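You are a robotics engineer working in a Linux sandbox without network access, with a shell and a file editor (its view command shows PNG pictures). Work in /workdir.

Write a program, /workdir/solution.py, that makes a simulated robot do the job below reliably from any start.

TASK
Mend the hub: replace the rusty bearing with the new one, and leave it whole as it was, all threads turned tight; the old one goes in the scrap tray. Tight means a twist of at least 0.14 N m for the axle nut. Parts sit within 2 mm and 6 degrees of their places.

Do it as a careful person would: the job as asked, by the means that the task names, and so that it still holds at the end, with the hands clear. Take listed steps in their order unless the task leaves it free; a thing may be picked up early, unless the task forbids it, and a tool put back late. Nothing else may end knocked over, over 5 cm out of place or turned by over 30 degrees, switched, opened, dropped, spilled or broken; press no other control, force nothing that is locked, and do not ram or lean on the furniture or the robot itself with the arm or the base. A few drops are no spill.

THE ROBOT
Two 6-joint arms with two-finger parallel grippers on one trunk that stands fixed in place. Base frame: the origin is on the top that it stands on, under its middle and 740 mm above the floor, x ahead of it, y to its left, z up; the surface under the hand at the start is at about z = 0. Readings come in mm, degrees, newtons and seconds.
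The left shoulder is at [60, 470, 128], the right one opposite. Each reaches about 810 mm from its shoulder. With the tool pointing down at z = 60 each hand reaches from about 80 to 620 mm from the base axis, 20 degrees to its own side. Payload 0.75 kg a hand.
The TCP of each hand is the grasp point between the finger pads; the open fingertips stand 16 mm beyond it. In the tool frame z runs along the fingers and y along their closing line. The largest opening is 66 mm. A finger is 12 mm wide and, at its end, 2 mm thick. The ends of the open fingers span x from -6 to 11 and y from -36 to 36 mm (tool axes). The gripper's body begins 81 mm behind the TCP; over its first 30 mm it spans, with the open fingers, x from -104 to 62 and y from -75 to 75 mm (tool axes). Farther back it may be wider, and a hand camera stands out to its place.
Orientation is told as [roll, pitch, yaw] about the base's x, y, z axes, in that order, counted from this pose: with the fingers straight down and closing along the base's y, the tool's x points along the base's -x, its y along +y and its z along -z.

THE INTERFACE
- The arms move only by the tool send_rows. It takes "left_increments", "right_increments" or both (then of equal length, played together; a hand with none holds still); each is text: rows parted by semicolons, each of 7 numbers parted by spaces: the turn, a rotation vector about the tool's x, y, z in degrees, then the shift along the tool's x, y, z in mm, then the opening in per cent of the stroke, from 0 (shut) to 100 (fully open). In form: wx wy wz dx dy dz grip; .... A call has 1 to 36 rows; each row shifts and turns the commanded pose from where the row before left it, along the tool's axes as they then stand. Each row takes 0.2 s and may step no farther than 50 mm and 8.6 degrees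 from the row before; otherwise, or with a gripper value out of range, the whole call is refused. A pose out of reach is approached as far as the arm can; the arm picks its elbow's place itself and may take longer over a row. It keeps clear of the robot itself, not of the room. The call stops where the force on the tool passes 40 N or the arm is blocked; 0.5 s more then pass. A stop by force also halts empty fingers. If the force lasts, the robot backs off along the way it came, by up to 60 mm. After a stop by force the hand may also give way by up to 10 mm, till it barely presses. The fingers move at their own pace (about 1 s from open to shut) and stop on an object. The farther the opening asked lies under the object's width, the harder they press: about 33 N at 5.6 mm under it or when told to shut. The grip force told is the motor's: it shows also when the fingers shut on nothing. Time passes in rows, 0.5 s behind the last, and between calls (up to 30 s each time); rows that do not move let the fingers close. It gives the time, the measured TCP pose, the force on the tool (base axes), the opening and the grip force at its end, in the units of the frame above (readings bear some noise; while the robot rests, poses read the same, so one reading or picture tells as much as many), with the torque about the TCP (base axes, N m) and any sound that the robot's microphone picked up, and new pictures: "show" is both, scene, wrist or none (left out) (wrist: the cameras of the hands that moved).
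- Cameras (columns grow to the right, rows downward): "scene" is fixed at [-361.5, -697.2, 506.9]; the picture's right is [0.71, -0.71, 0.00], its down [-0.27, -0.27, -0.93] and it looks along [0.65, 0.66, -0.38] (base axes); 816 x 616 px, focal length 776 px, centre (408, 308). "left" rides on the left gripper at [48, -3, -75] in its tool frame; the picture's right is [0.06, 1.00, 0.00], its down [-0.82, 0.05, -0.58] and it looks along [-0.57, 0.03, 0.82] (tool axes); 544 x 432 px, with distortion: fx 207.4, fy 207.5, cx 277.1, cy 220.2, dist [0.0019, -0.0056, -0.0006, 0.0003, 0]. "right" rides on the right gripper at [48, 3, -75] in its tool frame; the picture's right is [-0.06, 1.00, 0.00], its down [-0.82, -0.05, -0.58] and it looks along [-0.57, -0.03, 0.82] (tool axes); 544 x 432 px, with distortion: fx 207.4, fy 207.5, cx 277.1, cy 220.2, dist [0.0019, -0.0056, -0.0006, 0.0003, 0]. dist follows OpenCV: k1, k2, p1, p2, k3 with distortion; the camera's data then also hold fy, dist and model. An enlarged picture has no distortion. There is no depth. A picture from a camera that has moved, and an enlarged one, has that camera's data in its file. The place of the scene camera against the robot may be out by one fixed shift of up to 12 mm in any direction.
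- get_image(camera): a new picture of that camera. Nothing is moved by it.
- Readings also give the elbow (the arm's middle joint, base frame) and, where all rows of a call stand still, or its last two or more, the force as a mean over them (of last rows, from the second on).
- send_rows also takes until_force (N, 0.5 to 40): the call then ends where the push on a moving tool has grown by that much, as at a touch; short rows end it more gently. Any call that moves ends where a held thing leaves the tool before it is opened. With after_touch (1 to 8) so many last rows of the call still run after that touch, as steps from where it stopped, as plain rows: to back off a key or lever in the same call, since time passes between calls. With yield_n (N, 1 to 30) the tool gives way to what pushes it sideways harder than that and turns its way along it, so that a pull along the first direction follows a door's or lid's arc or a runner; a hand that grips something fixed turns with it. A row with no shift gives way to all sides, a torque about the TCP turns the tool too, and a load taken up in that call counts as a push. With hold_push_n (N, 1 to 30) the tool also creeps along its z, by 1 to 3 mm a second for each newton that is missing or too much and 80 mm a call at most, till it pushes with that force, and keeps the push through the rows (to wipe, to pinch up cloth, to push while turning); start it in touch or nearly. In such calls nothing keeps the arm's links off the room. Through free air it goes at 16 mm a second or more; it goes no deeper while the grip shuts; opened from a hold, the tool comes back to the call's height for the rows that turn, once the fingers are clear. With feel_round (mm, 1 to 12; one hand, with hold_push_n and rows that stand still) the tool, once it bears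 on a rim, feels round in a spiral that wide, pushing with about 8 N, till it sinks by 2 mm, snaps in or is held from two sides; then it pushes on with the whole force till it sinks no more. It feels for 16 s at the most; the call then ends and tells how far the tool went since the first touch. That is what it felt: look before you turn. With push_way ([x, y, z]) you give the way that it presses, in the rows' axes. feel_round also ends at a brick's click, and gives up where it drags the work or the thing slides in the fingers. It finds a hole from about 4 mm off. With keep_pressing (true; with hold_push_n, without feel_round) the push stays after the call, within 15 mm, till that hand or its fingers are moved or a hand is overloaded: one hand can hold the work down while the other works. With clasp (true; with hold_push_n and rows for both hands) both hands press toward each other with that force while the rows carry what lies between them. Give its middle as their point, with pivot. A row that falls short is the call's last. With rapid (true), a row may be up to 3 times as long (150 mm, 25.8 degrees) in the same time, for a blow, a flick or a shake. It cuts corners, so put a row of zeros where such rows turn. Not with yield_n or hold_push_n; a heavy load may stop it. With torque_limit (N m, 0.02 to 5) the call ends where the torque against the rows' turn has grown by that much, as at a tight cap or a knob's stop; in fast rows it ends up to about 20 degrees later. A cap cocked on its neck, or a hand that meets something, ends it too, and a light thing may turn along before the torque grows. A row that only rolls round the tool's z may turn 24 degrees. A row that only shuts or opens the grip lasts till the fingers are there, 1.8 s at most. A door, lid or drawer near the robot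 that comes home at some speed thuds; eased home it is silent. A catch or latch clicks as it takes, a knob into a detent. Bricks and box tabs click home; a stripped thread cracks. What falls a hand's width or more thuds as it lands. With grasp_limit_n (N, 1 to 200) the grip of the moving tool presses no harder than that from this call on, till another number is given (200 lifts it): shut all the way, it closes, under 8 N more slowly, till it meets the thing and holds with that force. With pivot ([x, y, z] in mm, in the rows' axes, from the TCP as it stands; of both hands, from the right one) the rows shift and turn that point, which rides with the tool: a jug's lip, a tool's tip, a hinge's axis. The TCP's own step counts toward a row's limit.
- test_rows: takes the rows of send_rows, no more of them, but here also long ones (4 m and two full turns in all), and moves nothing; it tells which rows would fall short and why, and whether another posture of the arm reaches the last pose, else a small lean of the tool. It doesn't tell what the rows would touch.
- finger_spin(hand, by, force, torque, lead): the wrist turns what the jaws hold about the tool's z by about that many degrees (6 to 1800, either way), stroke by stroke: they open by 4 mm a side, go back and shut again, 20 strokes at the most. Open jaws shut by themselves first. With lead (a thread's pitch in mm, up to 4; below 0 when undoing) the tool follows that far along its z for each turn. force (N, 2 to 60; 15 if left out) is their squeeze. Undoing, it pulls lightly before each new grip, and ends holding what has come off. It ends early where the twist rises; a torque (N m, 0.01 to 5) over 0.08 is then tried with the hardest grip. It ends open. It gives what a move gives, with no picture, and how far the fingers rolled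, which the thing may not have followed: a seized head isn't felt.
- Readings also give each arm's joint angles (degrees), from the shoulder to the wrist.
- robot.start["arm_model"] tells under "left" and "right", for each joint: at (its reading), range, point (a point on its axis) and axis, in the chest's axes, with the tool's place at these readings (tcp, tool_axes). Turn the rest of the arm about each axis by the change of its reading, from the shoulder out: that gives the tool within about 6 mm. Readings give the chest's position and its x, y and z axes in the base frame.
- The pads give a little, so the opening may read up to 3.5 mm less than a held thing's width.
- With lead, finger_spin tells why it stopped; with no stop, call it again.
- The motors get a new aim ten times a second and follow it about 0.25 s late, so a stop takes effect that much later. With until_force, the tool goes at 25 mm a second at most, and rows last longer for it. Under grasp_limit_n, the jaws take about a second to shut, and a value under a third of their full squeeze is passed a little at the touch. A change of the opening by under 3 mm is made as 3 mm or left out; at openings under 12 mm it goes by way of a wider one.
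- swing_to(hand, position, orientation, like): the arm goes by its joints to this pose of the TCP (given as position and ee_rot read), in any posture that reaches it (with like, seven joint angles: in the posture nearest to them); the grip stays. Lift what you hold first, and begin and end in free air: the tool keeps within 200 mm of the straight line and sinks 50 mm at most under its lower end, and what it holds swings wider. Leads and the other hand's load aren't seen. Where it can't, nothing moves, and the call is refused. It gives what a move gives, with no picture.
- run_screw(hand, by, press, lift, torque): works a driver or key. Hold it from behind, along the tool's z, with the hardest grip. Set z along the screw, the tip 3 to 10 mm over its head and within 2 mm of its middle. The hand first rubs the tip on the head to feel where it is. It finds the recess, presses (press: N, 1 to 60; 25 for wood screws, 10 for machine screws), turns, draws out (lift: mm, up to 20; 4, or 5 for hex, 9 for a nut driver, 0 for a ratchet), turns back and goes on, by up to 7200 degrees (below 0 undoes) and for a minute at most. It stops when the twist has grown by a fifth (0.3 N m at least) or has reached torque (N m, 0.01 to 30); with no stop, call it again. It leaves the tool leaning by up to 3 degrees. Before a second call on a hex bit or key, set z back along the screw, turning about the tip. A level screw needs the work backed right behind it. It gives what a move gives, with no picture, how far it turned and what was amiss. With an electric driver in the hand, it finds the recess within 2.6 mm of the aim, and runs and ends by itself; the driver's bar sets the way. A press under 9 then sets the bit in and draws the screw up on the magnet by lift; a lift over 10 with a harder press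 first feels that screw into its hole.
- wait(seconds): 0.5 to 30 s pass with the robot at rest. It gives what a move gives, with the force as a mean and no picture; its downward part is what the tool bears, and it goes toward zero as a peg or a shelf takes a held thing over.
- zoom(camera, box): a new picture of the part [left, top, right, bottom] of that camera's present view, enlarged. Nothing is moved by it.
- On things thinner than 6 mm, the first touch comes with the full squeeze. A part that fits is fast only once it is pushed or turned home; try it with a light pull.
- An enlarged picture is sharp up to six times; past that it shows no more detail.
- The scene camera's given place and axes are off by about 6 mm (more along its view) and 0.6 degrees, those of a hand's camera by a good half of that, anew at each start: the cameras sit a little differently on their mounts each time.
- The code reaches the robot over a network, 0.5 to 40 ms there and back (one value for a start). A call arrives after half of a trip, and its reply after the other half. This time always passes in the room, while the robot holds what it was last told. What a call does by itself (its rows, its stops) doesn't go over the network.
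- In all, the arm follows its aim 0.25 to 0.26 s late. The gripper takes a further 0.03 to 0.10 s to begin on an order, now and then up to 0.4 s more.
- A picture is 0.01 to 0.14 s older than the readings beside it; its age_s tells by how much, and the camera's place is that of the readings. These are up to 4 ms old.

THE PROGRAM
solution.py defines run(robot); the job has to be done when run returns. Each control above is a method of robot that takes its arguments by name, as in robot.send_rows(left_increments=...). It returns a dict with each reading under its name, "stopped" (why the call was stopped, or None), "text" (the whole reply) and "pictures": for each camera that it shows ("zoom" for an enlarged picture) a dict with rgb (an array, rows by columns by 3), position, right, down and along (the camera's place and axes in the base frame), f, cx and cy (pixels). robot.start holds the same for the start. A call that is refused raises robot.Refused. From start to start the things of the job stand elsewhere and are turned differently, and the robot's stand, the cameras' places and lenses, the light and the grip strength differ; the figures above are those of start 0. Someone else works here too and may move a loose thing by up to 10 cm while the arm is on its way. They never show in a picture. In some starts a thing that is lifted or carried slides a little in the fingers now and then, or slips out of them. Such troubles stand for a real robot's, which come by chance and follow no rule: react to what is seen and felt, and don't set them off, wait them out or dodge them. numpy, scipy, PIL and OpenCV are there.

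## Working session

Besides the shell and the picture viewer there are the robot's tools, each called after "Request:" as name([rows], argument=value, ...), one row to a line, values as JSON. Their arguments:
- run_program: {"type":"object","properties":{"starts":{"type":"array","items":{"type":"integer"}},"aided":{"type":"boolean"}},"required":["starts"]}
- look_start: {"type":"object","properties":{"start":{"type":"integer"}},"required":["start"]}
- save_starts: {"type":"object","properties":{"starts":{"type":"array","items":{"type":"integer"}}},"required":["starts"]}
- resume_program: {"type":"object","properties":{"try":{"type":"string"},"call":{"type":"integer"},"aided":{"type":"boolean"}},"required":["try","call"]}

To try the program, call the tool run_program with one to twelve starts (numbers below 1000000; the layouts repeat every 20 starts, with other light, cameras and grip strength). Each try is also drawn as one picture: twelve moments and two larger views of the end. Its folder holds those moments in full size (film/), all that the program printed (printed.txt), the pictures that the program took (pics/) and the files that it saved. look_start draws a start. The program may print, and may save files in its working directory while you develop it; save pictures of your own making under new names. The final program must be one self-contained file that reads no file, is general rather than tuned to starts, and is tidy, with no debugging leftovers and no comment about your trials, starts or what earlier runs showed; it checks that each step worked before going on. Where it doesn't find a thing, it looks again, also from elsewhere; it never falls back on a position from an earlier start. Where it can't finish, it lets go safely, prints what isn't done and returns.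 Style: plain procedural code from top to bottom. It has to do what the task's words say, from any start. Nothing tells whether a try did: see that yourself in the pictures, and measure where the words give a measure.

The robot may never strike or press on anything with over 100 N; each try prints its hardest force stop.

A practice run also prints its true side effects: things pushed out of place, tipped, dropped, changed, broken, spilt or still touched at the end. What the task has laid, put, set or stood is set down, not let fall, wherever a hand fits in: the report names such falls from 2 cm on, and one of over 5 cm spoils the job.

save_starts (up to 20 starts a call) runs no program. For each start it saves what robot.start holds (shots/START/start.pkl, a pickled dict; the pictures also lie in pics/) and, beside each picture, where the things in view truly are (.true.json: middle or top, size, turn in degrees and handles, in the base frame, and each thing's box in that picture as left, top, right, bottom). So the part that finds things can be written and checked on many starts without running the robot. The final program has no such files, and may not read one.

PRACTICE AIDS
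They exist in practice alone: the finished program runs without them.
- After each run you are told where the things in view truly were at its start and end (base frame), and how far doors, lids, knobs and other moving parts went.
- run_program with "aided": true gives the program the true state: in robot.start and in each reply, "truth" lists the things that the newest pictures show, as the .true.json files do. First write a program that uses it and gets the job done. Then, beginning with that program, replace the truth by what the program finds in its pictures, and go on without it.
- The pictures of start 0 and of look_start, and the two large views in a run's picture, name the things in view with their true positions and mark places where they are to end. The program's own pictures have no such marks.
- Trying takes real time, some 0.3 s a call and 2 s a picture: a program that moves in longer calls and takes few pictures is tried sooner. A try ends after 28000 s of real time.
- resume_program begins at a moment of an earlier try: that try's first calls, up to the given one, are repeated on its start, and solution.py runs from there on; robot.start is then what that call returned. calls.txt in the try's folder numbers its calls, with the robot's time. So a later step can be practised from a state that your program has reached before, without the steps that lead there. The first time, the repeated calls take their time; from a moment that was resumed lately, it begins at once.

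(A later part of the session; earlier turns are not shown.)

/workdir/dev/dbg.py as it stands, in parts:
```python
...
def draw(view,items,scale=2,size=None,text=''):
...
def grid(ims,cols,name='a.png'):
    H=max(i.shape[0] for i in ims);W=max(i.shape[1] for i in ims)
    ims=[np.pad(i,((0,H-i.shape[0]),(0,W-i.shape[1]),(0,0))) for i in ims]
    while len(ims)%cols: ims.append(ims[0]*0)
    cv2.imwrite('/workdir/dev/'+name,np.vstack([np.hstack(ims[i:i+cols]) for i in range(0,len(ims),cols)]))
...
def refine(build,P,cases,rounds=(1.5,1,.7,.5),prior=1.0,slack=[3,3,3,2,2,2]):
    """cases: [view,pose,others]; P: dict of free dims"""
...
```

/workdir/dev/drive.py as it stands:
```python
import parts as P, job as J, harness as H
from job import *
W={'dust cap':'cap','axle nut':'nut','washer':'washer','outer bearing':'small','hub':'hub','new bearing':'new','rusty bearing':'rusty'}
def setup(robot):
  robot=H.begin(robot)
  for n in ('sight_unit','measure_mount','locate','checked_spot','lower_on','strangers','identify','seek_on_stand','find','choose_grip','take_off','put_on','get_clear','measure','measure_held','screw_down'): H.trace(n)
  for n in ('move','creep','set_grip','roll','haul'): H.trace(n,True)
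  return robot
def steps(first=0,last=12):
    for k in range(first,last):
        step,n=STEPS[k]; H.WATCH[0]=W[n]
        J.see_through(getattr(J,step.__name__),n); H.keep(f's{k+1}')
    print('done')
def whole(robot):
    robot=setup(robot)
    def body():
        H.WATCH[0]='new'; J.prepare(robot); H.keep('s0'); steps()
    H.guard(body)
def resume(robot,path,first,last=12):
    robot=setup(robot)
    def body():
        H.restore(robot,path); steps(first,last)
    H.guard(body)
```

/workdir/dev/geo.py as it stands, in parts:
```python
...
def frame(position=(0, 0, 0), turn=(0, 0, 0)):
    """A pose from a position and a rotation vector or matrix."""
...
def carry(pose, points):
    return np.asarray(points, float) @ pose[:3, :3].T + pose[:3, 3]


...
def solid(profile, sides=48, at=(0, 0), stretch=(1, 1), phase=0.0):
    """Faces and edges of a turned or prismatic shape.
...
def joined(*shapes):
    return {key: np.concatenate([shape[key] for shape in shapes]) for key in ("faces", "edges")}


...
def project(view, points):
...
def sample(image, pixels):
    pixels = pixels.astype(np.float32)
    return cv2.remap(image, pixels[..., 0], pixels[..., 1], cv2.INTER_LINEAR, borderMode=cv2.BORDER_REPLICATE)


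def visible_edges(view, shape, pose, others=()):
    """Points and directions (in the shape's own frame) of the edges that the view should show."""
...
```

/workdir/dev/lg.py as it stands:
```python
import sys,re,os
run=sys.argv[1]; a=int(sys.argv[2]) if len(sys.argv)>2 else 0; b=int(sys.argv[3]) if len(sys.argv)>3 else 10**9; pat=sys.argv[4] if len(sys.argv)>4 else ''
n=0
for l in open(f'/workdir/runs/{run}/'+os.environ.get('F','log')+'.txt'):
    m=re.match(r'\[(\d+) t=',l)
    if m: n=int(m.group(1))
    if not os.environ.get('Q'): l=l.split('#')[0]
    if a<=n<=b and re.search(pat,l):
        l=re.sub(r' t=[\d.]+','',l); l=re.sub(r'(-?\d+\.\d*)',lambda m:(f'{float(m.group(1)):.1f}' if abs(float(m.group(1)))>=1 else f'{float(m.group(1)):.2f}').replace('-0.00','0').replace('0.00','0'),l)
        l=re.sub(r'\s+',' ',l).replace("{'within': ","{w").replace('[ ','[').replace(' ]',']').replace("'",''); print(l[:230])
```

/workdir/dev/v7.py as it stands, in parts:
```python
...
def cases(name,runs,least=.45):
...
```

View /workdir/dev/a.png

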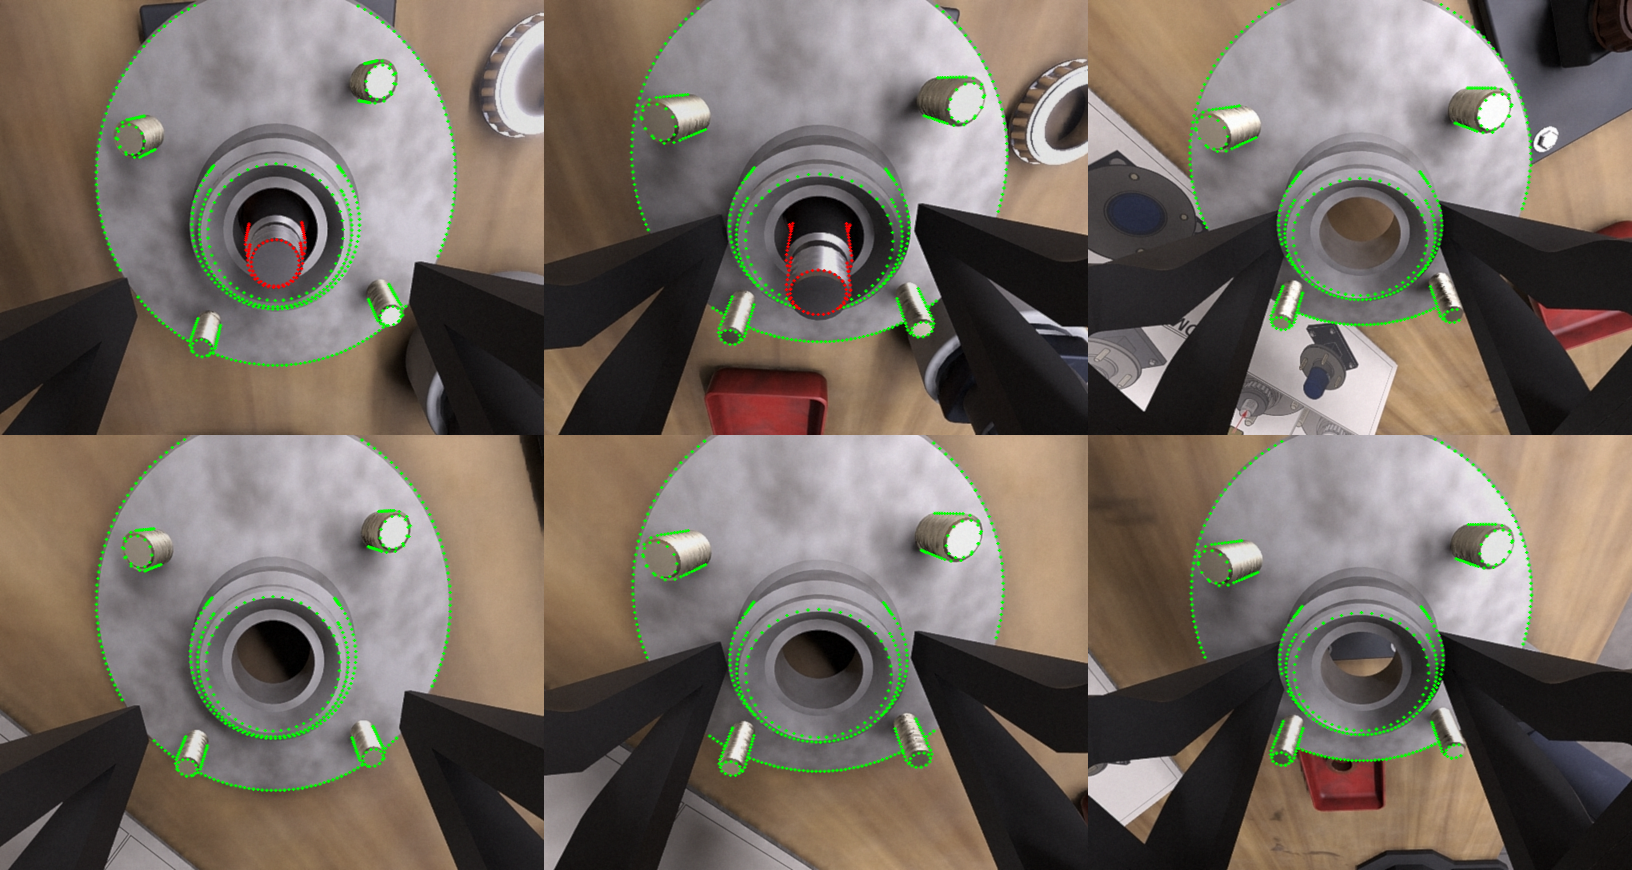

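```bash
cd /workdir/dev; cat > v8.py <<'EOF'
from v7 import *
from collections import defaultdict
def rings(S,C,slack=[2,2,.5,1,1,1]):
    D=defaultdict(list); qs=[]
    for c in C:
        p,q,m=fit(c[0],S,c[1],slack,c[2],reach=1.2); qs.append(q)
        if m is None: continue
        e=visible_edges(c[0],S,p,c[2]); good={tuple(x) for x in m[0]}
        for x in e:
            r=np.hypot(*x[:2]); k='stud' if 44<r<58 else ('wall' if abs(x[5])>.3 else (round(float(r)*2)/2,round(float(x[2]),1)))
            D[k].append(tuple(x[:3]) in good)
    print(round(np.mean(qs),2),round(min(qs),2),{k:(round(len(v)/len(C)),round(float(np.mean(v)),2)) for k,v in D.items()})
R=['023_start101','023_start109','023_start102']
if __name__=='__main__':
  C=cases('hub',R)
  for c in C:
    if 40<c[1][2,3]<50: c[2]=[(SPINDLE,frame((*c[1][:2,3],0)))]
  def b(P):
    g=P.get
    return joined(solid([(g('b'),0,0),(g('b'),g('zb'),2),(g('c'),g('zb'),2),(g('d'),40,2),(24.5,40,0),(25.2,39,0),(25.2,34,0),(28.5,34,0),(28.5,18.7,0),(31,16.7,0),(65,16.7,1),(66,15.7,1),(66,7.8,1),(65,6.8,1),(28,6.8,0),(28,0,0),(g('b'),0,1),(g('b'),g('zb'),0)]),*STUDS)
  P=refine(b,dict(b=14.5,zb=32,c=17.5,d=22.3),C[::2],rounds=(2.5,2,1.5,1,.7),prior=2,slack=[2,2,.7,1,1,1])
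  rings(b(P),C)
  grid([draw(c[0],[(b(P),c[1])]+c[2],scale=2,size=560) for c in [C[k] for k in (0,4,6)]],3)
  for n in ('new bearing','rusty bearing','outer bearing','washer','dust cap'):
    C=cases(n,R)
    for c in C:
        if min(abs(c[1][2,3]-z) for z in (42,79,94))<1.5: c[2]=[(SPINDLE,frame((*c[1][:2,3],0)))]+([(HUB,frame((*c[1][:2,3],47)))] if n=='outer bearing' else [])
    print(n,end=' '); rings(PARTS[n]['shape'],C)
EOF
python v8.py
```

```text
q=0.55 b=14.42 zb=33.21 c=17.71 d=22.30
q=0.66 b=14.38 zb=33.56 c=17.78 d=22.28
q=0.69 b=14.35 zb=33.68 c=17.76 d=22.25
q=0.70 b=14.34 zb=33.74 c=17.76 d=22.20
q=0.70 b=14.34 zb=33.78 c=17.75 d=22.16
   sd b=0.03 zb=0.09 c=0.03 d=0.04
0.69 0.56 {(14.5, 33.8): (45, 0.96), (17.5, 33.8): (46, 0.9), (22.0, 40.0): (47, 0.27), (66.0, 15.7): (112, 0.77), (14.5, 0.0): (16, 0.06), 'stud': (149, 0.64), (65.0, 16.7): (21, 0.92)}
new bearing 0.73 0.64 {(13.0, 15.0): (46, 0.65), (18.5, 15.0): (47, 0.63), (20.0, 13.1): (16, 0.92), 'wall': (11, 0.8), (22.5, 2.0): (10, 0.76), (22.5, 1.0): (16, 0.81), (13.0, 0.5): (24, 0.78)}
rusty bearing 0.72 0.56 {(13.0, 15.0): (31, 0.59), (18.5, 15.0): (34, 0.74), (20.0, 13.1): (10, 0.77), 'wall': (9, 0.82), (22.5, 2.0): (7, 0.64), (22.5, 1.0): (16, 0.8), (13.0, 0.5): (8, 0.75)}
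outer bearing 0.83 0.71 {(10.0, 15.0): (42, 0.91), (19.0, 14.2): (29, 0.81), (19.0, 12.5): (17, 0.73), 'wall': (2, 0.53), (10.0, 0.0): (15, 0.71)}
washer 0.87 0.66 {(8.5, 3.1): (21, 0.78), (19.5, 3.1): (29, 0.95), (19.5, 0.9): (17, 0.86), (8.5, 0.9): (19, 0.85)}
dust cap 0.9 0.82 {(24.0, 38.0): (96, 0.97), 'wall': (37, 0.87), (27.0, 32.8): (44, 0.88), (28.0, 4.2): (10, 0.55), (28.0, 0.0): (28, 0.82)}
```

View /workdir/dev/a.png

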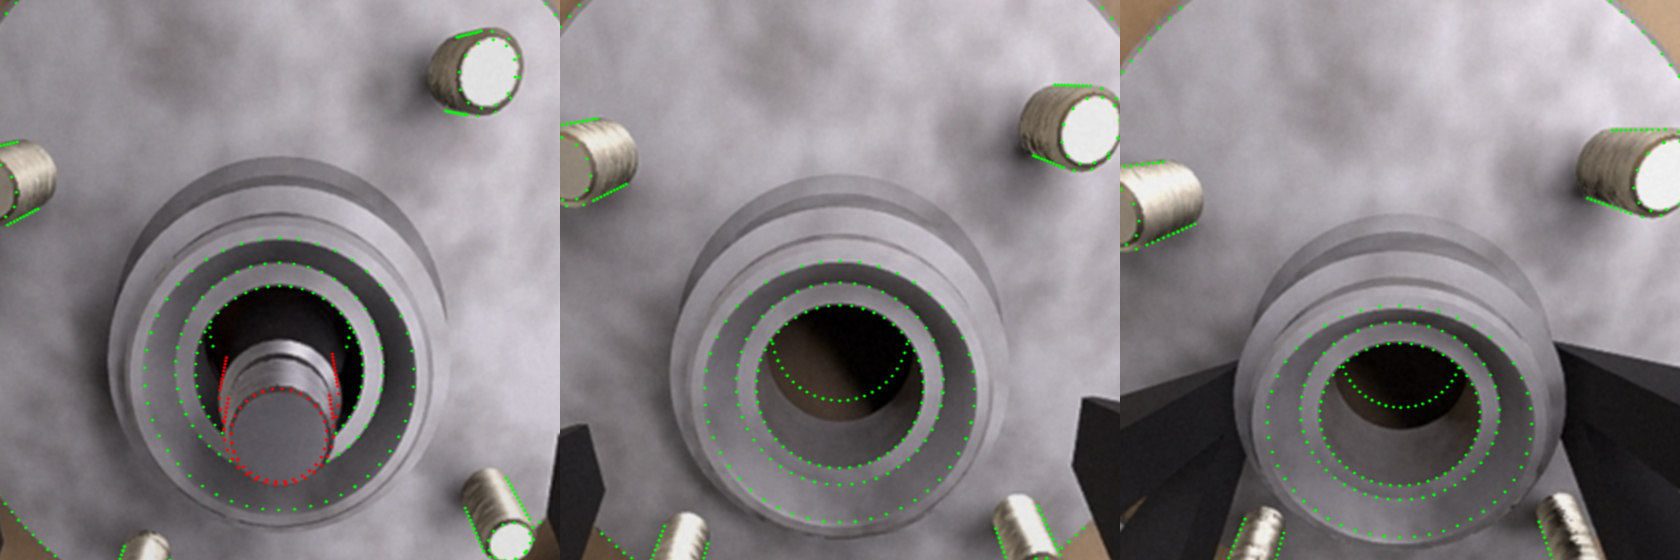

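```bash
cd /workdir/dev; F=steps python lg.py 023_start109 426 446 | awk '{print $1,$5,$10,$(NF-4),$(NF-3),$(NF-2),$(NF-1)}' | tr '\n' ';'; cat > v9.py <<'EOF'
from v7 import *
for run in ['023_start101','023_start109','023_start102','019_start15','019_start20','019_start23','019_start29']:
  for n in ('new bearing','rusty bearing'):
    o=[]
    for v,p,_ in cases(n,[run],0)[:5]:
        rgb=sample(v['rgb'],project(v,carry(p,BEARING['faces'].mean(1)))[None])[0]+4.0
        L=np.log(rgb); o.append((round(float(np.median(L[:,0]-L[:,1])),2),round(float(np.median(L[:,0]-2*L[:,1]+L[:,2])),2)))
    print(run,n[:3],o)
EOF
python v9.py
```

```text
[426] 17.8 65.7 287 -80 8 t0;[427] 18.0 42.8 286 -80 8 t0;[428] 43.7 42.8 287 -81 33 t0;[430] 139.3 42.8 174 -99 129 t1;[432] 127.4 42.8 175 -100 117 t2;[433] 128.3 42.8 175 -100 118 t2;[434] 129.6 42.8 175 -99 119 t1;[435] 129.2 42.8 174 -99 118 t1;[436] 124.6 42.8 175 -100 114 t2;[437] 122.4 42.8 175 -99 112 t2;[438] 120.9 42.8 175 -99 110 t2;[439] 119.2 42.8 175 -99 109 t2;[440] 116.5 42.8 175 -98 106 t2;[441] 114.5 42.8 174 -99 104 t2;[442] 112.2 42.8 175 -99 101 t2;[443] 109.4 42.8 174 -99 99 t2;[444] 106.5 42.8 175 -99 96 t2;[445] 104.5 42.8 174 -99 94 t2;[446] 101.9 42.8 174 -99 91 t2;023_start101 new [(0.02, 0.02), (0.02, 0.06), (0.03, 0.08), (0.03, 0.03), (0.06, 0.11)]
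023_start101 rus [(0.34, 0.27), (0.37, 0.27), (0.44, 0.32), (0.45, 0.32)]
023_start109 new [(0.03, 0.05), (0.04, 0.05), (0.05, 0.04), (0.05, 0.04), (0.06, 0.04)]
023_start109 rus [(0.32, 0.21), (0.37, 0.22), (0.46, 0.26), (0.43, 0.25), (0.03, 0.05)]
023_start102 new [(0.01, 0.09), (0.03, 0.06), (0.02, 0.06), (0.02, 0.06), (0.03, 0.06)]
023_start102 rus [(0.3, 0.25), (0.28, 0.25), (0.28, 0.24), (0.21, 0.15), (0.26, 0.24)]
019_start15 new [(0.05, 0.07), (0.05, 0.06), (0.05, 0.07), (0.07, 0.07), (0.03, 0.07)]
019_start15 rus [(0.32, 0.23), (0.39, 0.25), (0.46, 0.26)]
019_start20 new [(0.05, 0.08), (0.07, 0.07), (0.07, 0.07), (0.07, 0.07), (0.03, 0.07)]
019_start20 rus [(0.34, 0.23), (0.39, 0.25), (0.46, 0.26)]
019_start23 new []
019_start23 rus [(0.37, 0.28), (0.42, 0.29)]
019_start29 new [(0.1, -0.03)]
019_start29 rus [(0.25, 0.23), (0.29, 0.24), (0.36, 0.25)]
```

```bash
cd /workdir; ls; ls dev; wc -l dev/*.py; cat solution.py; cat dev/geo.py
```

```text
dev
pics
runs
shots
solution.py
start0
__pycache__
a.png
arm.py
c1.py
c2.py
c3.py
c4.py
c5.py
c6.py
cal.pkl
dbg.py
drive.py
ex0.py
geo.py
harness.py
job.py
kin0.py
lg.py
lib0.py
log.txt
m0.png
m1.png
m1.py
mont.py
parts.py
parts_old.py
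shapes.py
steps.txt
survey.py
t1.py
t2.py
t3.py
t4.py
t5.py
t6.py
v1.py
v2.py
v3.py
v4.py
v5.py
v6.py
v7.py
v8.py
v9.py
vis0.py
   213 dev/arm.py
    25 dev/c1.py
    23 dev/c2.py
    32 dev/c3.py
    42 dev/c4.py
     9 dev/c5.py
    69 dev/c6.py
    56 dev/dbg.py
    23 dev/drive.py
    77 dev/ex0.py
   250 dev/geo.py
    84 dev/harness.py
   392 dev/job.py
    18 dev/kin0.py
    10 dev/lg.py
    18 dev/lib0.py
     9 dev/m1.py
     9 dev/mont.py
   188 dev/parts.py
   278 dev/parts_old.py
    35 dev/shapes.py
   130 dev/survey.py
    17 dev/t1.py
     8 dev/t2.py
    11 dev/t3.py
    19 dev/t4.py
    12 dev/t5.py
     8 dev/t6.py
     8 dev/v1.py
    23 dev/v2.py
    24 dev/v3.py
     9 dev/v4.py
    31 dev/v5.py
    11 dev/v6.py
    24 dev/v7.py
    28 dev/v8.py
     8 dev/v9.py
    87 dev/vis0.py
  2318 total
import sys
sys.path.insert(0,'/workdir/dev')
import drive
def run(robot):
    drive.whole(robot)
from types import SimpleNamespace

import cv2
import numpy as np
from scipy.optimize import least_squares
from scipy.spatial.transform import Rotation

UP = np.array([0.0, 0.0, 1.0])


# ---------------------------------------------------------------- poses (4 x 4, mm, degrees)

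def frame(position=(0, 0, 0), turn=(0, 0, 0)):
    """A pose from a position and a rotation vector or matrix."""
    pose = np.eye(4)
    turn = np.asarray(turn, float)
    pose[:3, :3] = turn if turn.ndim == 2 else Rotation.from_rotvec(turn, degrees=True).as_matrix()
    pose[:3, 3] = position
    return pose


def inverse(pose):
    return frame(-pose[:3, 3] @ pose[:3, :3], pose[:3, :3].T)


def carry(pose, points):
    return np.asarray(points, float) @ pose[:3, :3].T + pose[:3, 3]


def nudged(pose, step):
    """The pose shifted by step[:3] and turned about its own origin by step[3:], in base axes."""
    return frame(pose[:3, 3] + step[:3], frame(turn=step[3:])[:3, :3] @ pose[:3, :3])


def step_between(a, b):
    turn = Rotation.from_matrix(b[:3, :3] @ a[:3, :3].T).as_rotvec(degrees=True)
    return np.r_[b[:3, 3] - a[:3, 3], turn]


def raised(pose, height):
    return frame(pose[:3, 3] + height * UP, pose[:3, :3])


def tilt_of(pose):
    return np.degrees(np.arccos(np.clip(pose[2, 2], -1, 1)))


def azimuth(vector):
    return np.degrees(np.arctan2(vector[1], vector[0]))


def apart(a, b):
    """The level distance between two places."""
    return np.hypot(a[..., 0] - b[..., 0], a[..., 1] - b[..., 1])


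def unit(vectors):
    return vectors / np.maximum(np.linalg.norm(vectors, axis=-1, keepdims=True), 1e-9)


def wrap(angle, period=360.0):
    return (angle + period / 2) % period - period / 2


# ---------------------------------------------------------------- shapes of the parts

def solid(profile, sides=48, at=(0, 0), stretch=(1, 1), phase=0.0):
    """Faces and edges of a turned or prismatic shape.

    The profile runs outward over the top, down the wall and back underneath, as
    (radius, height, kind); kind 2 is a crease that shows, 1 shows only as an outline, 0 never.
    """
    radius, height, kind = np.array(profile, float).T
    angle = np.radians(phase) + np.arange(sides + 1) * 2 * np.pi / sides
    mesh = np.dstack([at[0] + stretch[0] * np.outer(radius, np.cos(angle)),
                      at[1] + stretch[1] * np.outer(radius, np.sin(angle)),
                      np.outer(height, np.ones(sides + 1))])
    faces = np.stack([mesh[:-1, :-1], mesh[1:, :-1], mesh[1:, 1:], mesh[:-1, 1:]], axis=2)
    normal = unit(np.cross(faces[:, :, 2] - faces[:, :, 0], faces[:, :, 3] - faces[:, :, 1]))
    edges = []
    for i in range(len(radius) - 1):
        for j in range(sides):
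            if kind[i] and i:
                edges.append((mesh[i, j], mesh[i, j + 1], normal[i - 1, j], normal[i, j], kind[i]))
            if kind[i] and abs(height[i] - height[i + 1]) > 3:
                edges.append((mesh[i, j], mesh[i + 1, j], normal[i, j - 1], normal[i, j], 1 + (sides == 6)))
    samples = []
    for a, b, one, other, sort in edges:
        length = np.linalg.norm(b - a)
        count = max(1, round(length / 2))
        samples += [np.r_[a + (b - a) * (k + 0.5) / count, (b - a) / length, one, other, sort] for k in range(count)]
    return {"faces": faces.reshape(-1, 4, 3), "edges": np.array(samples).reshape(-1, 13)}


def joined(*shapes):
    return {key: np.concatenate([shape[key] for shape in shapes]) for key in ("faces", "edges")}


def moved(shape, pose):
    edges = shape["edges"]
    turned = [edges[:, k:k + 3] @ pose[:3, :3].T for k in (3, 6, 9)]
    return {"faces": carry(pose, shape["faces"]),
            "edges": np.column_stack([carry(pose, edges[:, :3]), *turned, edges[:, 12]])}


def hidden(eye, points, faces):
    """Which points lie behind one of the faces."""
    faces, rays = faces - eye, points - eye
    normal = unit(np.cross(faces[:, 2] - faces[:, 0], faces[:, 3] - faces[:, 1]))
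    offset = (normal * faces[:, 0]).sum(1)
    faces, normal, offset = faces[offset < 0], normal[offset < 0], offset[offset < 0]
    behind = rays @ normal.T * (1 - 1.0 / np.linalg.norm(rays, axis=1))[:, None] < offset
    for k in range(4):
        behind &= rays @ np.cross(faces[:, k], faces[:, (k + 1) % 4]).T <= 0
    return behind.any(1)


# ---------------------------------------------------------------- pictures

def camera_pose(picture):
    axes = np.column_stack([picture["right"], picture["down"], picture["along"]])
    return frame(picture["position"], Rotation.from_matrix(axes).as_matrix())


def make_view(picture, pose, blinds=np.zeros((0, 4, 3))):
    """A picture with its camera's pose and the faces (the fingers) that stand in its way."""
    tone = cv2.GaussianBlur(100 * np.log(picture["rgb"].astype(np.float32) + 30), (0, 0), 0.7)
    return dict(picture, pose=pose, tone=tone, blinds=blinds)


def project(view, points):
    local = carry(inverse(view["pose"]), points)
    depth = np.maximum(local[..., 2], 1e-3)
    x, y = np.clip(local[..., 0] / depth, -2, 2), np.clip(local[..., 1] / depth, -2, 2)
    if "dist" in view:
        k1, k2, p1, p2, k3 = view["dist"]
        r2 = x * x + y * y
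        gain = 1 + r2 * (k1 + r2 * (k2 + r2 * k3))
        x, y = (x * gain + 2 * p1 * x * y + p2 * (r2 + 2 * x * x),
                y * gain + p1 * (r2 + 2 * y * y) + 2 * p2 * x * y)
    return np.stack([view["f"] * x + view["cx"], view.get("fy", view["f"]) * y + view["cy"]], axis=-1) - 0.5


def ground(view, pixel, height):
    """Where the line of sight through a pixel meets a level plane."""
    ray = view["pose"][:3, :3] @ [(pixel[0] + 0.5 - view["cx"]) / view["f"], (pixel[1] + 0.5 - view["cy"]) / view["f"], 1]
    eye = view["pose"][:3, 3]
    return eye + ray * (height - eye[2]) / min(ray[2], -1e-3)


def inside(view, pixels, margin=3):
    size = np.array(view["rgb"].shape[1::-1])
    return ((pixels > margin) & (pixels < size - 1 - margin)).all(-1)


def sample(image, pixels):
    pixels = pixels.astype(np.float32)
    return cv2.remap(image, pixels[..., 0], pixels[..., 1], cv2.INTER_LINEAR, borderMode=cv2.BORDER_REPLICATE)


def visible_edges(view, shape, pose, others=()):
    """Points and directions (in the shape's own frame) of the edges that the view should show."""
    placed = moved(shape, pose)
    edges, eye = placed["edges"], view["pose"][:3, 3]
    sight = unit(eye - edges[:, :3])
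    one, other = (sight * edges[:, 6:9]).sum(1), (sight * edges[:, 9:12]).sum(1)
    shown = (one * other < 0) | ((edges[:, 12] == 2) & (one > 0) & (other > 0))
    shown = np.flatnonzero(shown & inside(view, project(view, edges[:, :3])))
    faces = np.concatenate([placed["faces"], view["blinds"]] + [carry(p, s["faces"]) for s, p in others])
    return shape["edges"][shown[~hidden(eye, edges[shown, :3], faces)], :6]


def edge_normals(view, pose, edges):
    pixels = project(view, carry(pose, edges[:, :3]))
    along = unit(project(view, carry(pose, edges[:, :3] + 0.1 * edges[:, 3:])) - pixels)
    return pixels, along[:, ::-1] * [-1, 1]


def nearest_edges(view, pixels, normals, reach):
    """Distance along each normal to the picture's edge there, and that edge's strength."""
    steps = np.arange(-np.ceil(reach) - 1, np.ceil(reach) + 1.1, 0.5)
    line = pixels[:, None] + steps[:, None] * normals[:, None]
    aside = (normals[:, ::-1] * [-1, 1])[:, None]
    tone = sum(sample(view["tone"], line + k * aside) for k in (-1.2, 0, 1.2)) / 3
    slope = np.linalg.norm(tone[:, 2:] - tone[:, :-2], axis=2)
    peaks = slope[:, 1:-1] * ((slope[:, 1:-1] >= slope[:, 2:]) & (slope[:, 1:-1] > slope[:, :-2]))
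    best = np.argmax(np.sqrt(peaks) * np.exp(-0.5 * (steps[2:-2] / reach) ** 2), axis=1)
    a, b, c = (slope[np.arange(len(best)), best + k] for k in range(3))
    return steps[2:-2][best] + np.clip(0.25 * (a - c) / np.minimum(a - 2 * b + c, -1e-6), -0.5, 0.5), b * peaks.any(1)


def best_shifts(view, shape, pose, span, others=(), count=1, plane=(0, 1)):
    """The pose shifted along two axes, by up to span mm, so that its edges match best: (score, pose) pairs."""
    edges = visible_edges(view, shape, pose, others)
    if len(edges) < 12:
        return [(0.0, pose)]
    edges = edges[::1 + len(edges) // 160]
    pitch = span / 20
    steps = np.arange(-20, 21) * pitch
    shifts = np.dstack(np.meshgrid(steps, steps)).reshape(-1, 2) @ np.eye(3)[list(plane)]
    pixels = project(view, carry(pose, edges[:, :3]) + shifts[:, None])
    normals = edge_normals(view, pose, edges)[1]
    blur = max(0.6, 0.5 * pitch * view["f"] / np.linalg.norm(pose[:3, 3] - view["pose"][:3, 3]))
    tone = cv2.GaussianBlur(view["tone"], (0, 0), blur)
    slope = np.linalg.norm(sample(tone, pixels + blur * normals) - sample(tone, pixels - blur * normals), axis=2)
    score = (slope / (slope + 15)).mean(1).reshape(41, 41)
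    score = (score * (score == cv2.dilate(score, np.ones((5, 5))))).ravel()
    return [(score[k], frame(shifts[k]) @ pose) for k in np.argsort(-score)[:count]]


def fit(view, shape, pose, slack, others=(), reach=2.5):
    """Draw a shape onto the picture's edges, from up to reach mm off.

    slack holds how far it may plausibly shift and turn from the given pose. Returns the pose,
    the share of its edges that the picture confirms, and the matched points.
    """
    scale = view["f"] / np.linalg.norm(pose[:3, 3] - view["pose"][:3, 3])
    step, last = np.zeros(6), max(1.2, 0.45 * scale)
    for width in np.geomspace(max(last, reach * scale), last, 4).tolist() + [last]:
        edges = visible_edges(view, shape, nudged(pose, step), others)
        if len(edges) < 12:
            return pose, 0.0, None
        pixels, normals = edge_normals(view, nudged(pose, step), edges)
        offset, strength = nearest_edges(view, pixels, normals, width)
        aim = (pixels * normals).sum(1) + offset
        weight = np.clip((strength - 2) / 10, 0, 1)
        for _ in range(4):
            tries = [project(view, carry(nudged(pose, step + d), edges[:, :3])) for d in np.eye(7, 6, -1) * 0.02]
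            miss, *rest = [aim - (t * normals).sum(1) for t in tries]
            gains = (miss - np.array(rest)).T / 0.02
            trust = weight / (1 + (3 * miss / width) ** 2) / (0.8 * last) ** 2
            prior = 1 / np.square(slack)
            step = step + np.linalg.solve(gains.T * trust @ gains + np.diag(prior), gains.T @ (trust * miss) - prior * step)
    good = (np.abs(miss) < 0.55 * last) & (weight > 0.3)
    return nudged(pose, step), good.mean(), (edges[good, :3], normals[good], aim[good])


def best_turn(view, shape, pose, span, others=()):
    """The pose turned about its own axis, by up to span degrees, so that its edges match the picture best."""
    edges = visible_edges(view, shape, pose, others)
    edges = edges[np.abs(edges[:, 0] * edges[:, 3] + edges[:, 1] * edges[:, 4]) + np.abs(edges[:, 5]) > 0.9]
    if len(edges) < 6:
        return pose
    tone = cv2.GaussianBlur(view["tone"], (0, 0), 0.7)
    poses, scores = [pose @ frame(turn=(0, 0, angle)) for angle in np.linspace(-span, span, 31)], []
    for turned in poses:
        pixels, normals = edge_normals(view, turned, edges)
        slope = np.linalg.norm(sample(tone, (pixels + normals)[None]) - sample(tone, (pixels - normals)[None]), axis=2)
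        scores.append((slope / (slope + 15)).mean())
    return poses[int(np.argmax(scores))]
```

```bash
cd /workdir; cat dev/shapes.py dev/arm.py
```

```text
from geo import *
ROOT2 = np.sqrt(2)
PLATE = solid([(0, 10, 0), (0.99 * ROOT2, 10, 0), (ROOT2, 9.5, 1), (ROOT2, 1.3, 1), (0, 1.3, 0)], 4, stretch=(50, 70), phase=45)
BLOCK = solid([(0, 36, 0), (20 * ROOT2, 36, 0), (20 * ROOT2, 10, 0)], 4, phase=45)
SPINDLE = solid([(0, 109, 0), (6.9, 109, 2), (8, 107.5, 1), (8, 95, 0), (9.5, 93.5, 1), (9.5, 73, 1), (12.5, 60, 0), (12.5, 42, 0), (18, 42, 1), (18, 36, 0)], 32)
STUD_PLACES = [(x, y) for x in (-36.1, 36.1) for y in (-36.1, 36.1)]
STUDS = [solid([(0, 39.8, 0), (4, 39.8, 2), (5, 38.1, 1), (5, 16.7, 0)], 12, at=place) for place in STUD_PLACES]
HUB = joined(solid([(14.5, 32, 0), (17.5, 32, 0), (22.3, 40, 2), (24.5, 40, 1), (25.2, 39, 1), (25.2, 34, 0), (28.5, 34, 1), (28.5, 18.7, 0), (31, 16.7, 0), (65, 16.7, 1), (66, 15.7, 1), (66, 7.8, 1), (65, 6.8, 1), (28, 6.8, 0), (28, 0, 0), (14.5, 0, 0), (14.5, 32, 0)]), *STUDS)
CAP = solid([(0, 38, 0), (24.1, 38, 2), (27, 32.8, 1), (27, 4.7, 0), (28.2, 4.2, 1), (28.2, 0, 1), (0, 0, 0)])
FINGER = np.array([(8.6, 0.1, 16), (23.5, 34.2, -62), (-32.3, 8.1, -70), (-1.8, 0, 16)])  # outline, from the pad's face


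def finger_faces(gap):
    """What the fingers hide from the hand's camera, with a margin."""
    corners = FINGER + [(0.8, -0.6, 0.8), (1.5, 0, 0), (0, -2.5, 0), (-0.8, -0.6, 0.8)] + np.array([0, gap / 2, 0])
    return np.array([(corners * [1, side, 1])[::order] for side in (-1, 1) for order in (-1, 1)])


def finger_edges(gap):
    edges = []
    for side in (-1, 1):
        corners = (FINGER + [0, gap / 2, 0]) * [1, side, 1]
        for a, b, shares in ((0, 3, np.linspace(0.2, 0.8, 10)), (0, 1, np.linspace(0.03, 0.4, 14)), (3, 2, np.linspace(0.03, 0.4, 14))):
            way = corners[b] - corners[a]
            edges += [np.r_[corners[a] + share * way, unit(way), UP, -UP, 1] for share in shares]
    return np.array(edges)
CAPPED = joined(moved(HUB, frame((0, 0, 47))), moved(CAP, frame((0, 0, 81))))
UNIT = joined(CAPPED, PLATE, BLOCK)
NUT = joined(solid([(0, 13, 0), (15, 13, 1), (15.88, 12, 1), (15.88, 0.6, 1), (15, 0, 1), (0, 0, 0)], 6),
             solid([(8.1, 12.2, 0), (8.45, 13, 2), (9, 13, 0)], 24))
WASHER = solid([(8.5, 0.9, 0), (8.5, 3.1, 1), (9.3, 4, 1), (18.6, 4, 1), (19.35, 3.1, 1), (19.35, 0.9, 1), (18.6, 0, 1), (9.3, 0, 1), (8.5, 0.9, 1), (8.5, 3.1, 0)])
SMALL = solid([(9.9, 0, 0), (9.9, 15, 2), (18.2, 15, 1), (19, 14.2, 1), (19, 12.5, 1), (16, 2, 0), (14.5, 0, 0), (9.9, 0, 1), (9.9, 15, 0)])
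BEARING = solid([(13, 0.5, 0), (13.2, 15, 2), (18.65, 15, 2), (20.05, 13.1, 1), (22.35, 2, 1), (22.35, 1, 1), (21.6, 0, 1), (13.4, 0, 1), (13, 0.5, 1), (13.2, 15, 0)])
STAND = joined(SPINDLE, BLOCK, PLATE)
SPINDLE_END = solid([(0, 109, 0), (6.9, 109, 2), (8, 107.5, 1), (8, 99, 0)], 32)
from geo import *
from shapes import *

# ---------------------------------------------------------------- the right arm

DOWN = np.diag([-1.0, 1.0, -1.0])
JOINTS = [0, 1, 3, 4, 5, 6]
FRICTION = np.array([0.30, 0.50, 0.50, 0.17, 0.16, 0.20])  # degrees by which each joint trails its command
rig = SimpleNamespace()


def read_pose(reply, hand):
    turn = Rotation.from_euler("xyz", reply[hand + "_ee_rot"], degrees=True).as_matrix()
    return frame(reply[hand + "_position"], turn @ DOWN)


def upright(position, yaw):
    """The tool pointing straight down."""
    return frame(position, frame(turn=(0, 0, yaw))[:3, :3] @ DOWN)


def heading(position):
    """The yaw at which the wrist is not rolled when the tool stands at this position."""
    return azimuth(position[:2] - rig.shoulder[:2])


def yaw_of(tool):
    return heading(tool[:3, 3]) + wrap(azimuth(tool[:3, 1]) - 90 - heading(tool[:3, 3]))


def chain(joints):
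    """The tool's pose at these joint angles, and how it changes with each of them."""
    pose, axes, points = frame(rig.chest), [], []
    for axis, point, angle in zip(rig.axes, rig.points, joints - rig.rest):
        axes.append(pose[:3, :3] @ axis)
        points.append(carry(pose, point))
        turn = cv2.Rodrigues(axis * np.radians(angle))[0]
        pose = pose @ frame(point - turn @ point, turn)
    pose = pose @ rig.rest_tool
    return pose, np.hstack([np.radians(np.cross(axes, pose[:3, 3] - points)), axes]).T


def joints_for(goal, joints):
    for _ in range(30):
        pose, gains = chain(joints)
        change = np.linalg.lstsq(gains, step_between(pose, goal), rcond=1e-4)[0]
        joints = joints + change / max(1, np.abs(change).max() / 20)
        if np.abs(change).max() < 0.05:
            break
    return joints


def note(reply):
    """Take in a reading; rig.tool is where the tool truly is."""
    rig.reply, rig.gap = reply, reply["right_finger_gap"]
    rig.joints = joints_for(read_pose(reply, "right"), np.array(reply["right_joint angles"])[JOINTS])
    rig.tool = chain(rig.joints + rig.zero)[0]


def connect(robot):
    model, picture = robot.start["arm_model"]["right"], robot.start["pictures"]["right"]
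    rig.robot, rig.chest = robot, np.array(robot.start["chest position"])
    rig.axes, rig.points = unit(np.array(model["axis"])[JOINTS]), np.array(model["point"])[JOINTS]
    rig.rest, rig.limits = np.array(model["at"])[JOINTS], np.array(model["range"])[JOINTS].T
    rig.rest_tool = frame(model["tcp"], Rotation.from_matrix(np.transpose(model["tool_axes"])).as_matrix())
    rig.shoulder = rig.chest + rig.points[1]
    rig.command = read_pose(robot.start, "right")
    rig.lens, rig.mount = picture, inverse(rig.command) @ camera_pose(picture)
    rig.zero, rig.grip, rig.load, rig.heard = np.zeros(6), 100, 0.0, ""
    rig.lead = np.outer([-1, 1], FRICTION)
    note(robot.start)


def rows_through(poses, grip):
    rows = []
    for a, b in zip(poses, poses[1:]):
        step = step_between(np.eye(4), inverse(a) @ b)
        rows.append(" ".join(f"{value:.3f}" for value in (*step[3:], *step[:3], grip)))
    return "; ".join(rows)


def line(start, goal, pace, turn_pace=6.0):
    """Poses in even steps along the straight way to the goal."""
    step = step_between(start, goal)
    count = int(np.ceil(max(np.linalg.norm(step[:3]) / pace, np.linalg.norm(step[3:]) / turn_pace, 0.1)))
    return [nudged(start, step * (k + 1) / count) for k in range(count)]


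def play(commands, **options):
    """Send commanded poses; returns why the arm stopped, if it did, and raises if a held part is lost."""
    for k in range(0, len(commands), 36):
        batch = [rig.command] + commands[k:k + 36]
        note(rig.robot.send_rows(right_increments=rows_through(batch, rig.grip), **options))
        stopped = rig.reply["stopped"]
        rig.command = read_pose(rig.reply, "right") if stopped else batch[-1]
        rig.heard += rig.reply["text"].partition("heard:")[2].partition("\n")[0]
        if rig.load and (abs(rig.gap - rig.load) > 6 or "left the tool" in (stopped or "")):
            rig.load = 0.0
            raise RuntimeError("it slipped out of the fingers")
        if stopped:
            return stopped
    return None


def follow(poses, twist=0.0, onward=False, ease=False):
    """Lead the tool through true poses, each joint commanded ahead by what sag and friction take.

    The way begins where the tool is or, if onward, where it was last meant to be. With a twist
    the wrist then rocks by so many degrees, which keeps a close fit from binding. With ease the
    lead for friction is then taken back, so that the joints do not creep on.
    """
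    commands = [rig.command]
    rig.aim = rig.aim if onward else rig.joints
    for pose in poses:
        aim = joints_for(pose, rig.aim + rig.zero) - rig.zero
        rig.way, rig.aim = np.sign(aim - rig.aim) * (np.abs(aim - rig.aim) > (0.02 if onward else 0.07)), aim
        ahead = rig.lead.mean(0) + rig.way * (rig.lead[1] - rig.lead[0]) / 2
        commands += line(commands[-1], chain(aim + ahead)[0], 48, 8.4)
    commands += [commands[-1] @ frame(turn=(0, 0, twist * side)) for side in (1, 0, -1, 0) if twist]
    commands += [commands[-1]] * 2 + [chain(rig.aim + rig.lead.mean(0))[0]] if ease else []
    return play(commands[1:])


def learn_lead(gain, other_way):
    """Correct the lead of the joints that moved by a share of how far they stayed behind."""
    change = gain * np.clip(rig.aim - rig.joints, -1.5, 1.5) * (rig.way != 0)
    rig.lead += change * np.where([rig.way < 0, rig.way > 0], 1, other_way)
    half = np.clip((rig.lead[1] - rig.lead[0]) / 2, 0.4 * FRICTION, 1.6 * FRICTION)
    rig.lead = rig.lead.mean(0) + np.outer([-1, 1], half)


def off_by(goal):
    """How far the fingertips are from where the goal has them: a degree counts as a millimetre."""
    tip = frame((0, 0, 16))
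    return np.abs(step_between(rig.tool @ tip, goal @ tip)).max()


def move(goal, within=2.0, pace=25.0):
    """Go straight to a pose through free air and creep up on it."""
    twist = yaw_of(rig.tool) - heading(rig.tool[:3, 3]) - yaw_of(goal) + heading(goal[:3, 3])
    if abs(twist) > 100:
        roll(twist)
    far = off_by(goal) > 15
    for attempt in range(12):
        stopped = follow(line(rig.tool, goal, pace), ease=within < 1)
        if stopped or off_by(goal) > 25:
            raise RuntimeError(f"the arm did not get through ({stopped or 'it fell short'})")
        learn_lead(*((0.9, 1.0) if attempt == 0 and far else (0.6, 0.2)))
        if off_by(goal) < within * (1 + attempt / 8):
            break
    return attempt


def creep(goal, give=3.0, stride=2.5, free=0.0, twist=0.0):
    """Go to a pose in short steps; ends early, with False, once the tool is held back by more than give mm.

    While it is held back by less than free mm the way counts as free and the joints' lead is corrected.
    """
    way, rig.aim = unit(goal[:3, 3] - rig.tool[:3, 3]), rig.joints
    for pose in line(rig.tool, goal, stride, 2.0):
        stopped = follow([pose], twist, onward=True)
        lag = (pose[:3, 3] - rig.tool[:3, 3]) @ way
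        if stopped or lag > give:
            return False
        if lag < free:
            learn_lead(0.4, 0.5)
    return True


def relax():
    """Take the push off the tool where it stands."""
    follow([rig.tool])


def set_grip(opening):
    """Open the fingers to so many mm, or shut them (0) with the full squeeze."""
    rig.grip, rig.load = float(np.clip(opening / 0.66, 0, 100)), 0.0
    play([rig.command])


def roll(degrees, advance=0.0, pace=20.0, **options):
    """Turn the wrist alone (above 0 tightens) while the tool goes ahead by advance mm."""
    count = int(np.ceil(max(abs(degrees) / pace, 0.1)))
    step, commands = frame((0, 0, advance / count), (0, 0, degrees / count)), [rig.command]
    for _ in range(count):
        commands.append(commands[-1] @ step)
    return play(commands[1:], **options)


def look(at=None, size=0.0):
    """A picture from the hand, enlarged round a place so that it spans size mm."""
    camera = rig.tool @ rig.mount
    if at is None:
        picture = rig.robot.get_image(camera="right")["pictures"]["right"]
    else:
        limit = np.array(rig.lens["rgb"].shape[1::-1])
        half = np.clip(0.5 * size * rig.lens["f"] / np.linalg.norm(at - camera[:3, 3]), 45, 215) * limit / limit[1]
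        middle = np.clip(project(dict(rig.lens, pose=camera), at), half, limit - half)
        box = [int(value) for value in (*(middle - half), *(middle + half))]
        picture = rig.robot.zoom(camera="right", box=box)["pictures"]["zoom"]
    return make_view(picture, camera, carry(rig.tool, finger_faces(rig.gap)))


def measure_mount():
    """Find the camera's true place on the gripper from the outline of the open fingers."""
    view = dict(look(carry(rig.tool, (0, 0, 10)), 95), blinds=np.zeros((0, 4, 3)))
    shape, found = {"faces": view["blinds"], "edges": finger_edges(66)}, []
    for _, pose in best_shifts(view, shape, rig.tool, 8, count=3):
        found.append(fit(view, shape, pose, [4, 4, 4, 0.3, 0.3, 0.3], reach=4))
    pose, share, _ = max(found, key=lambda entry: entry[1])
    if share > 0.7:
        rig.mount = inverse(pose) @ view["pose"]
    return share
```

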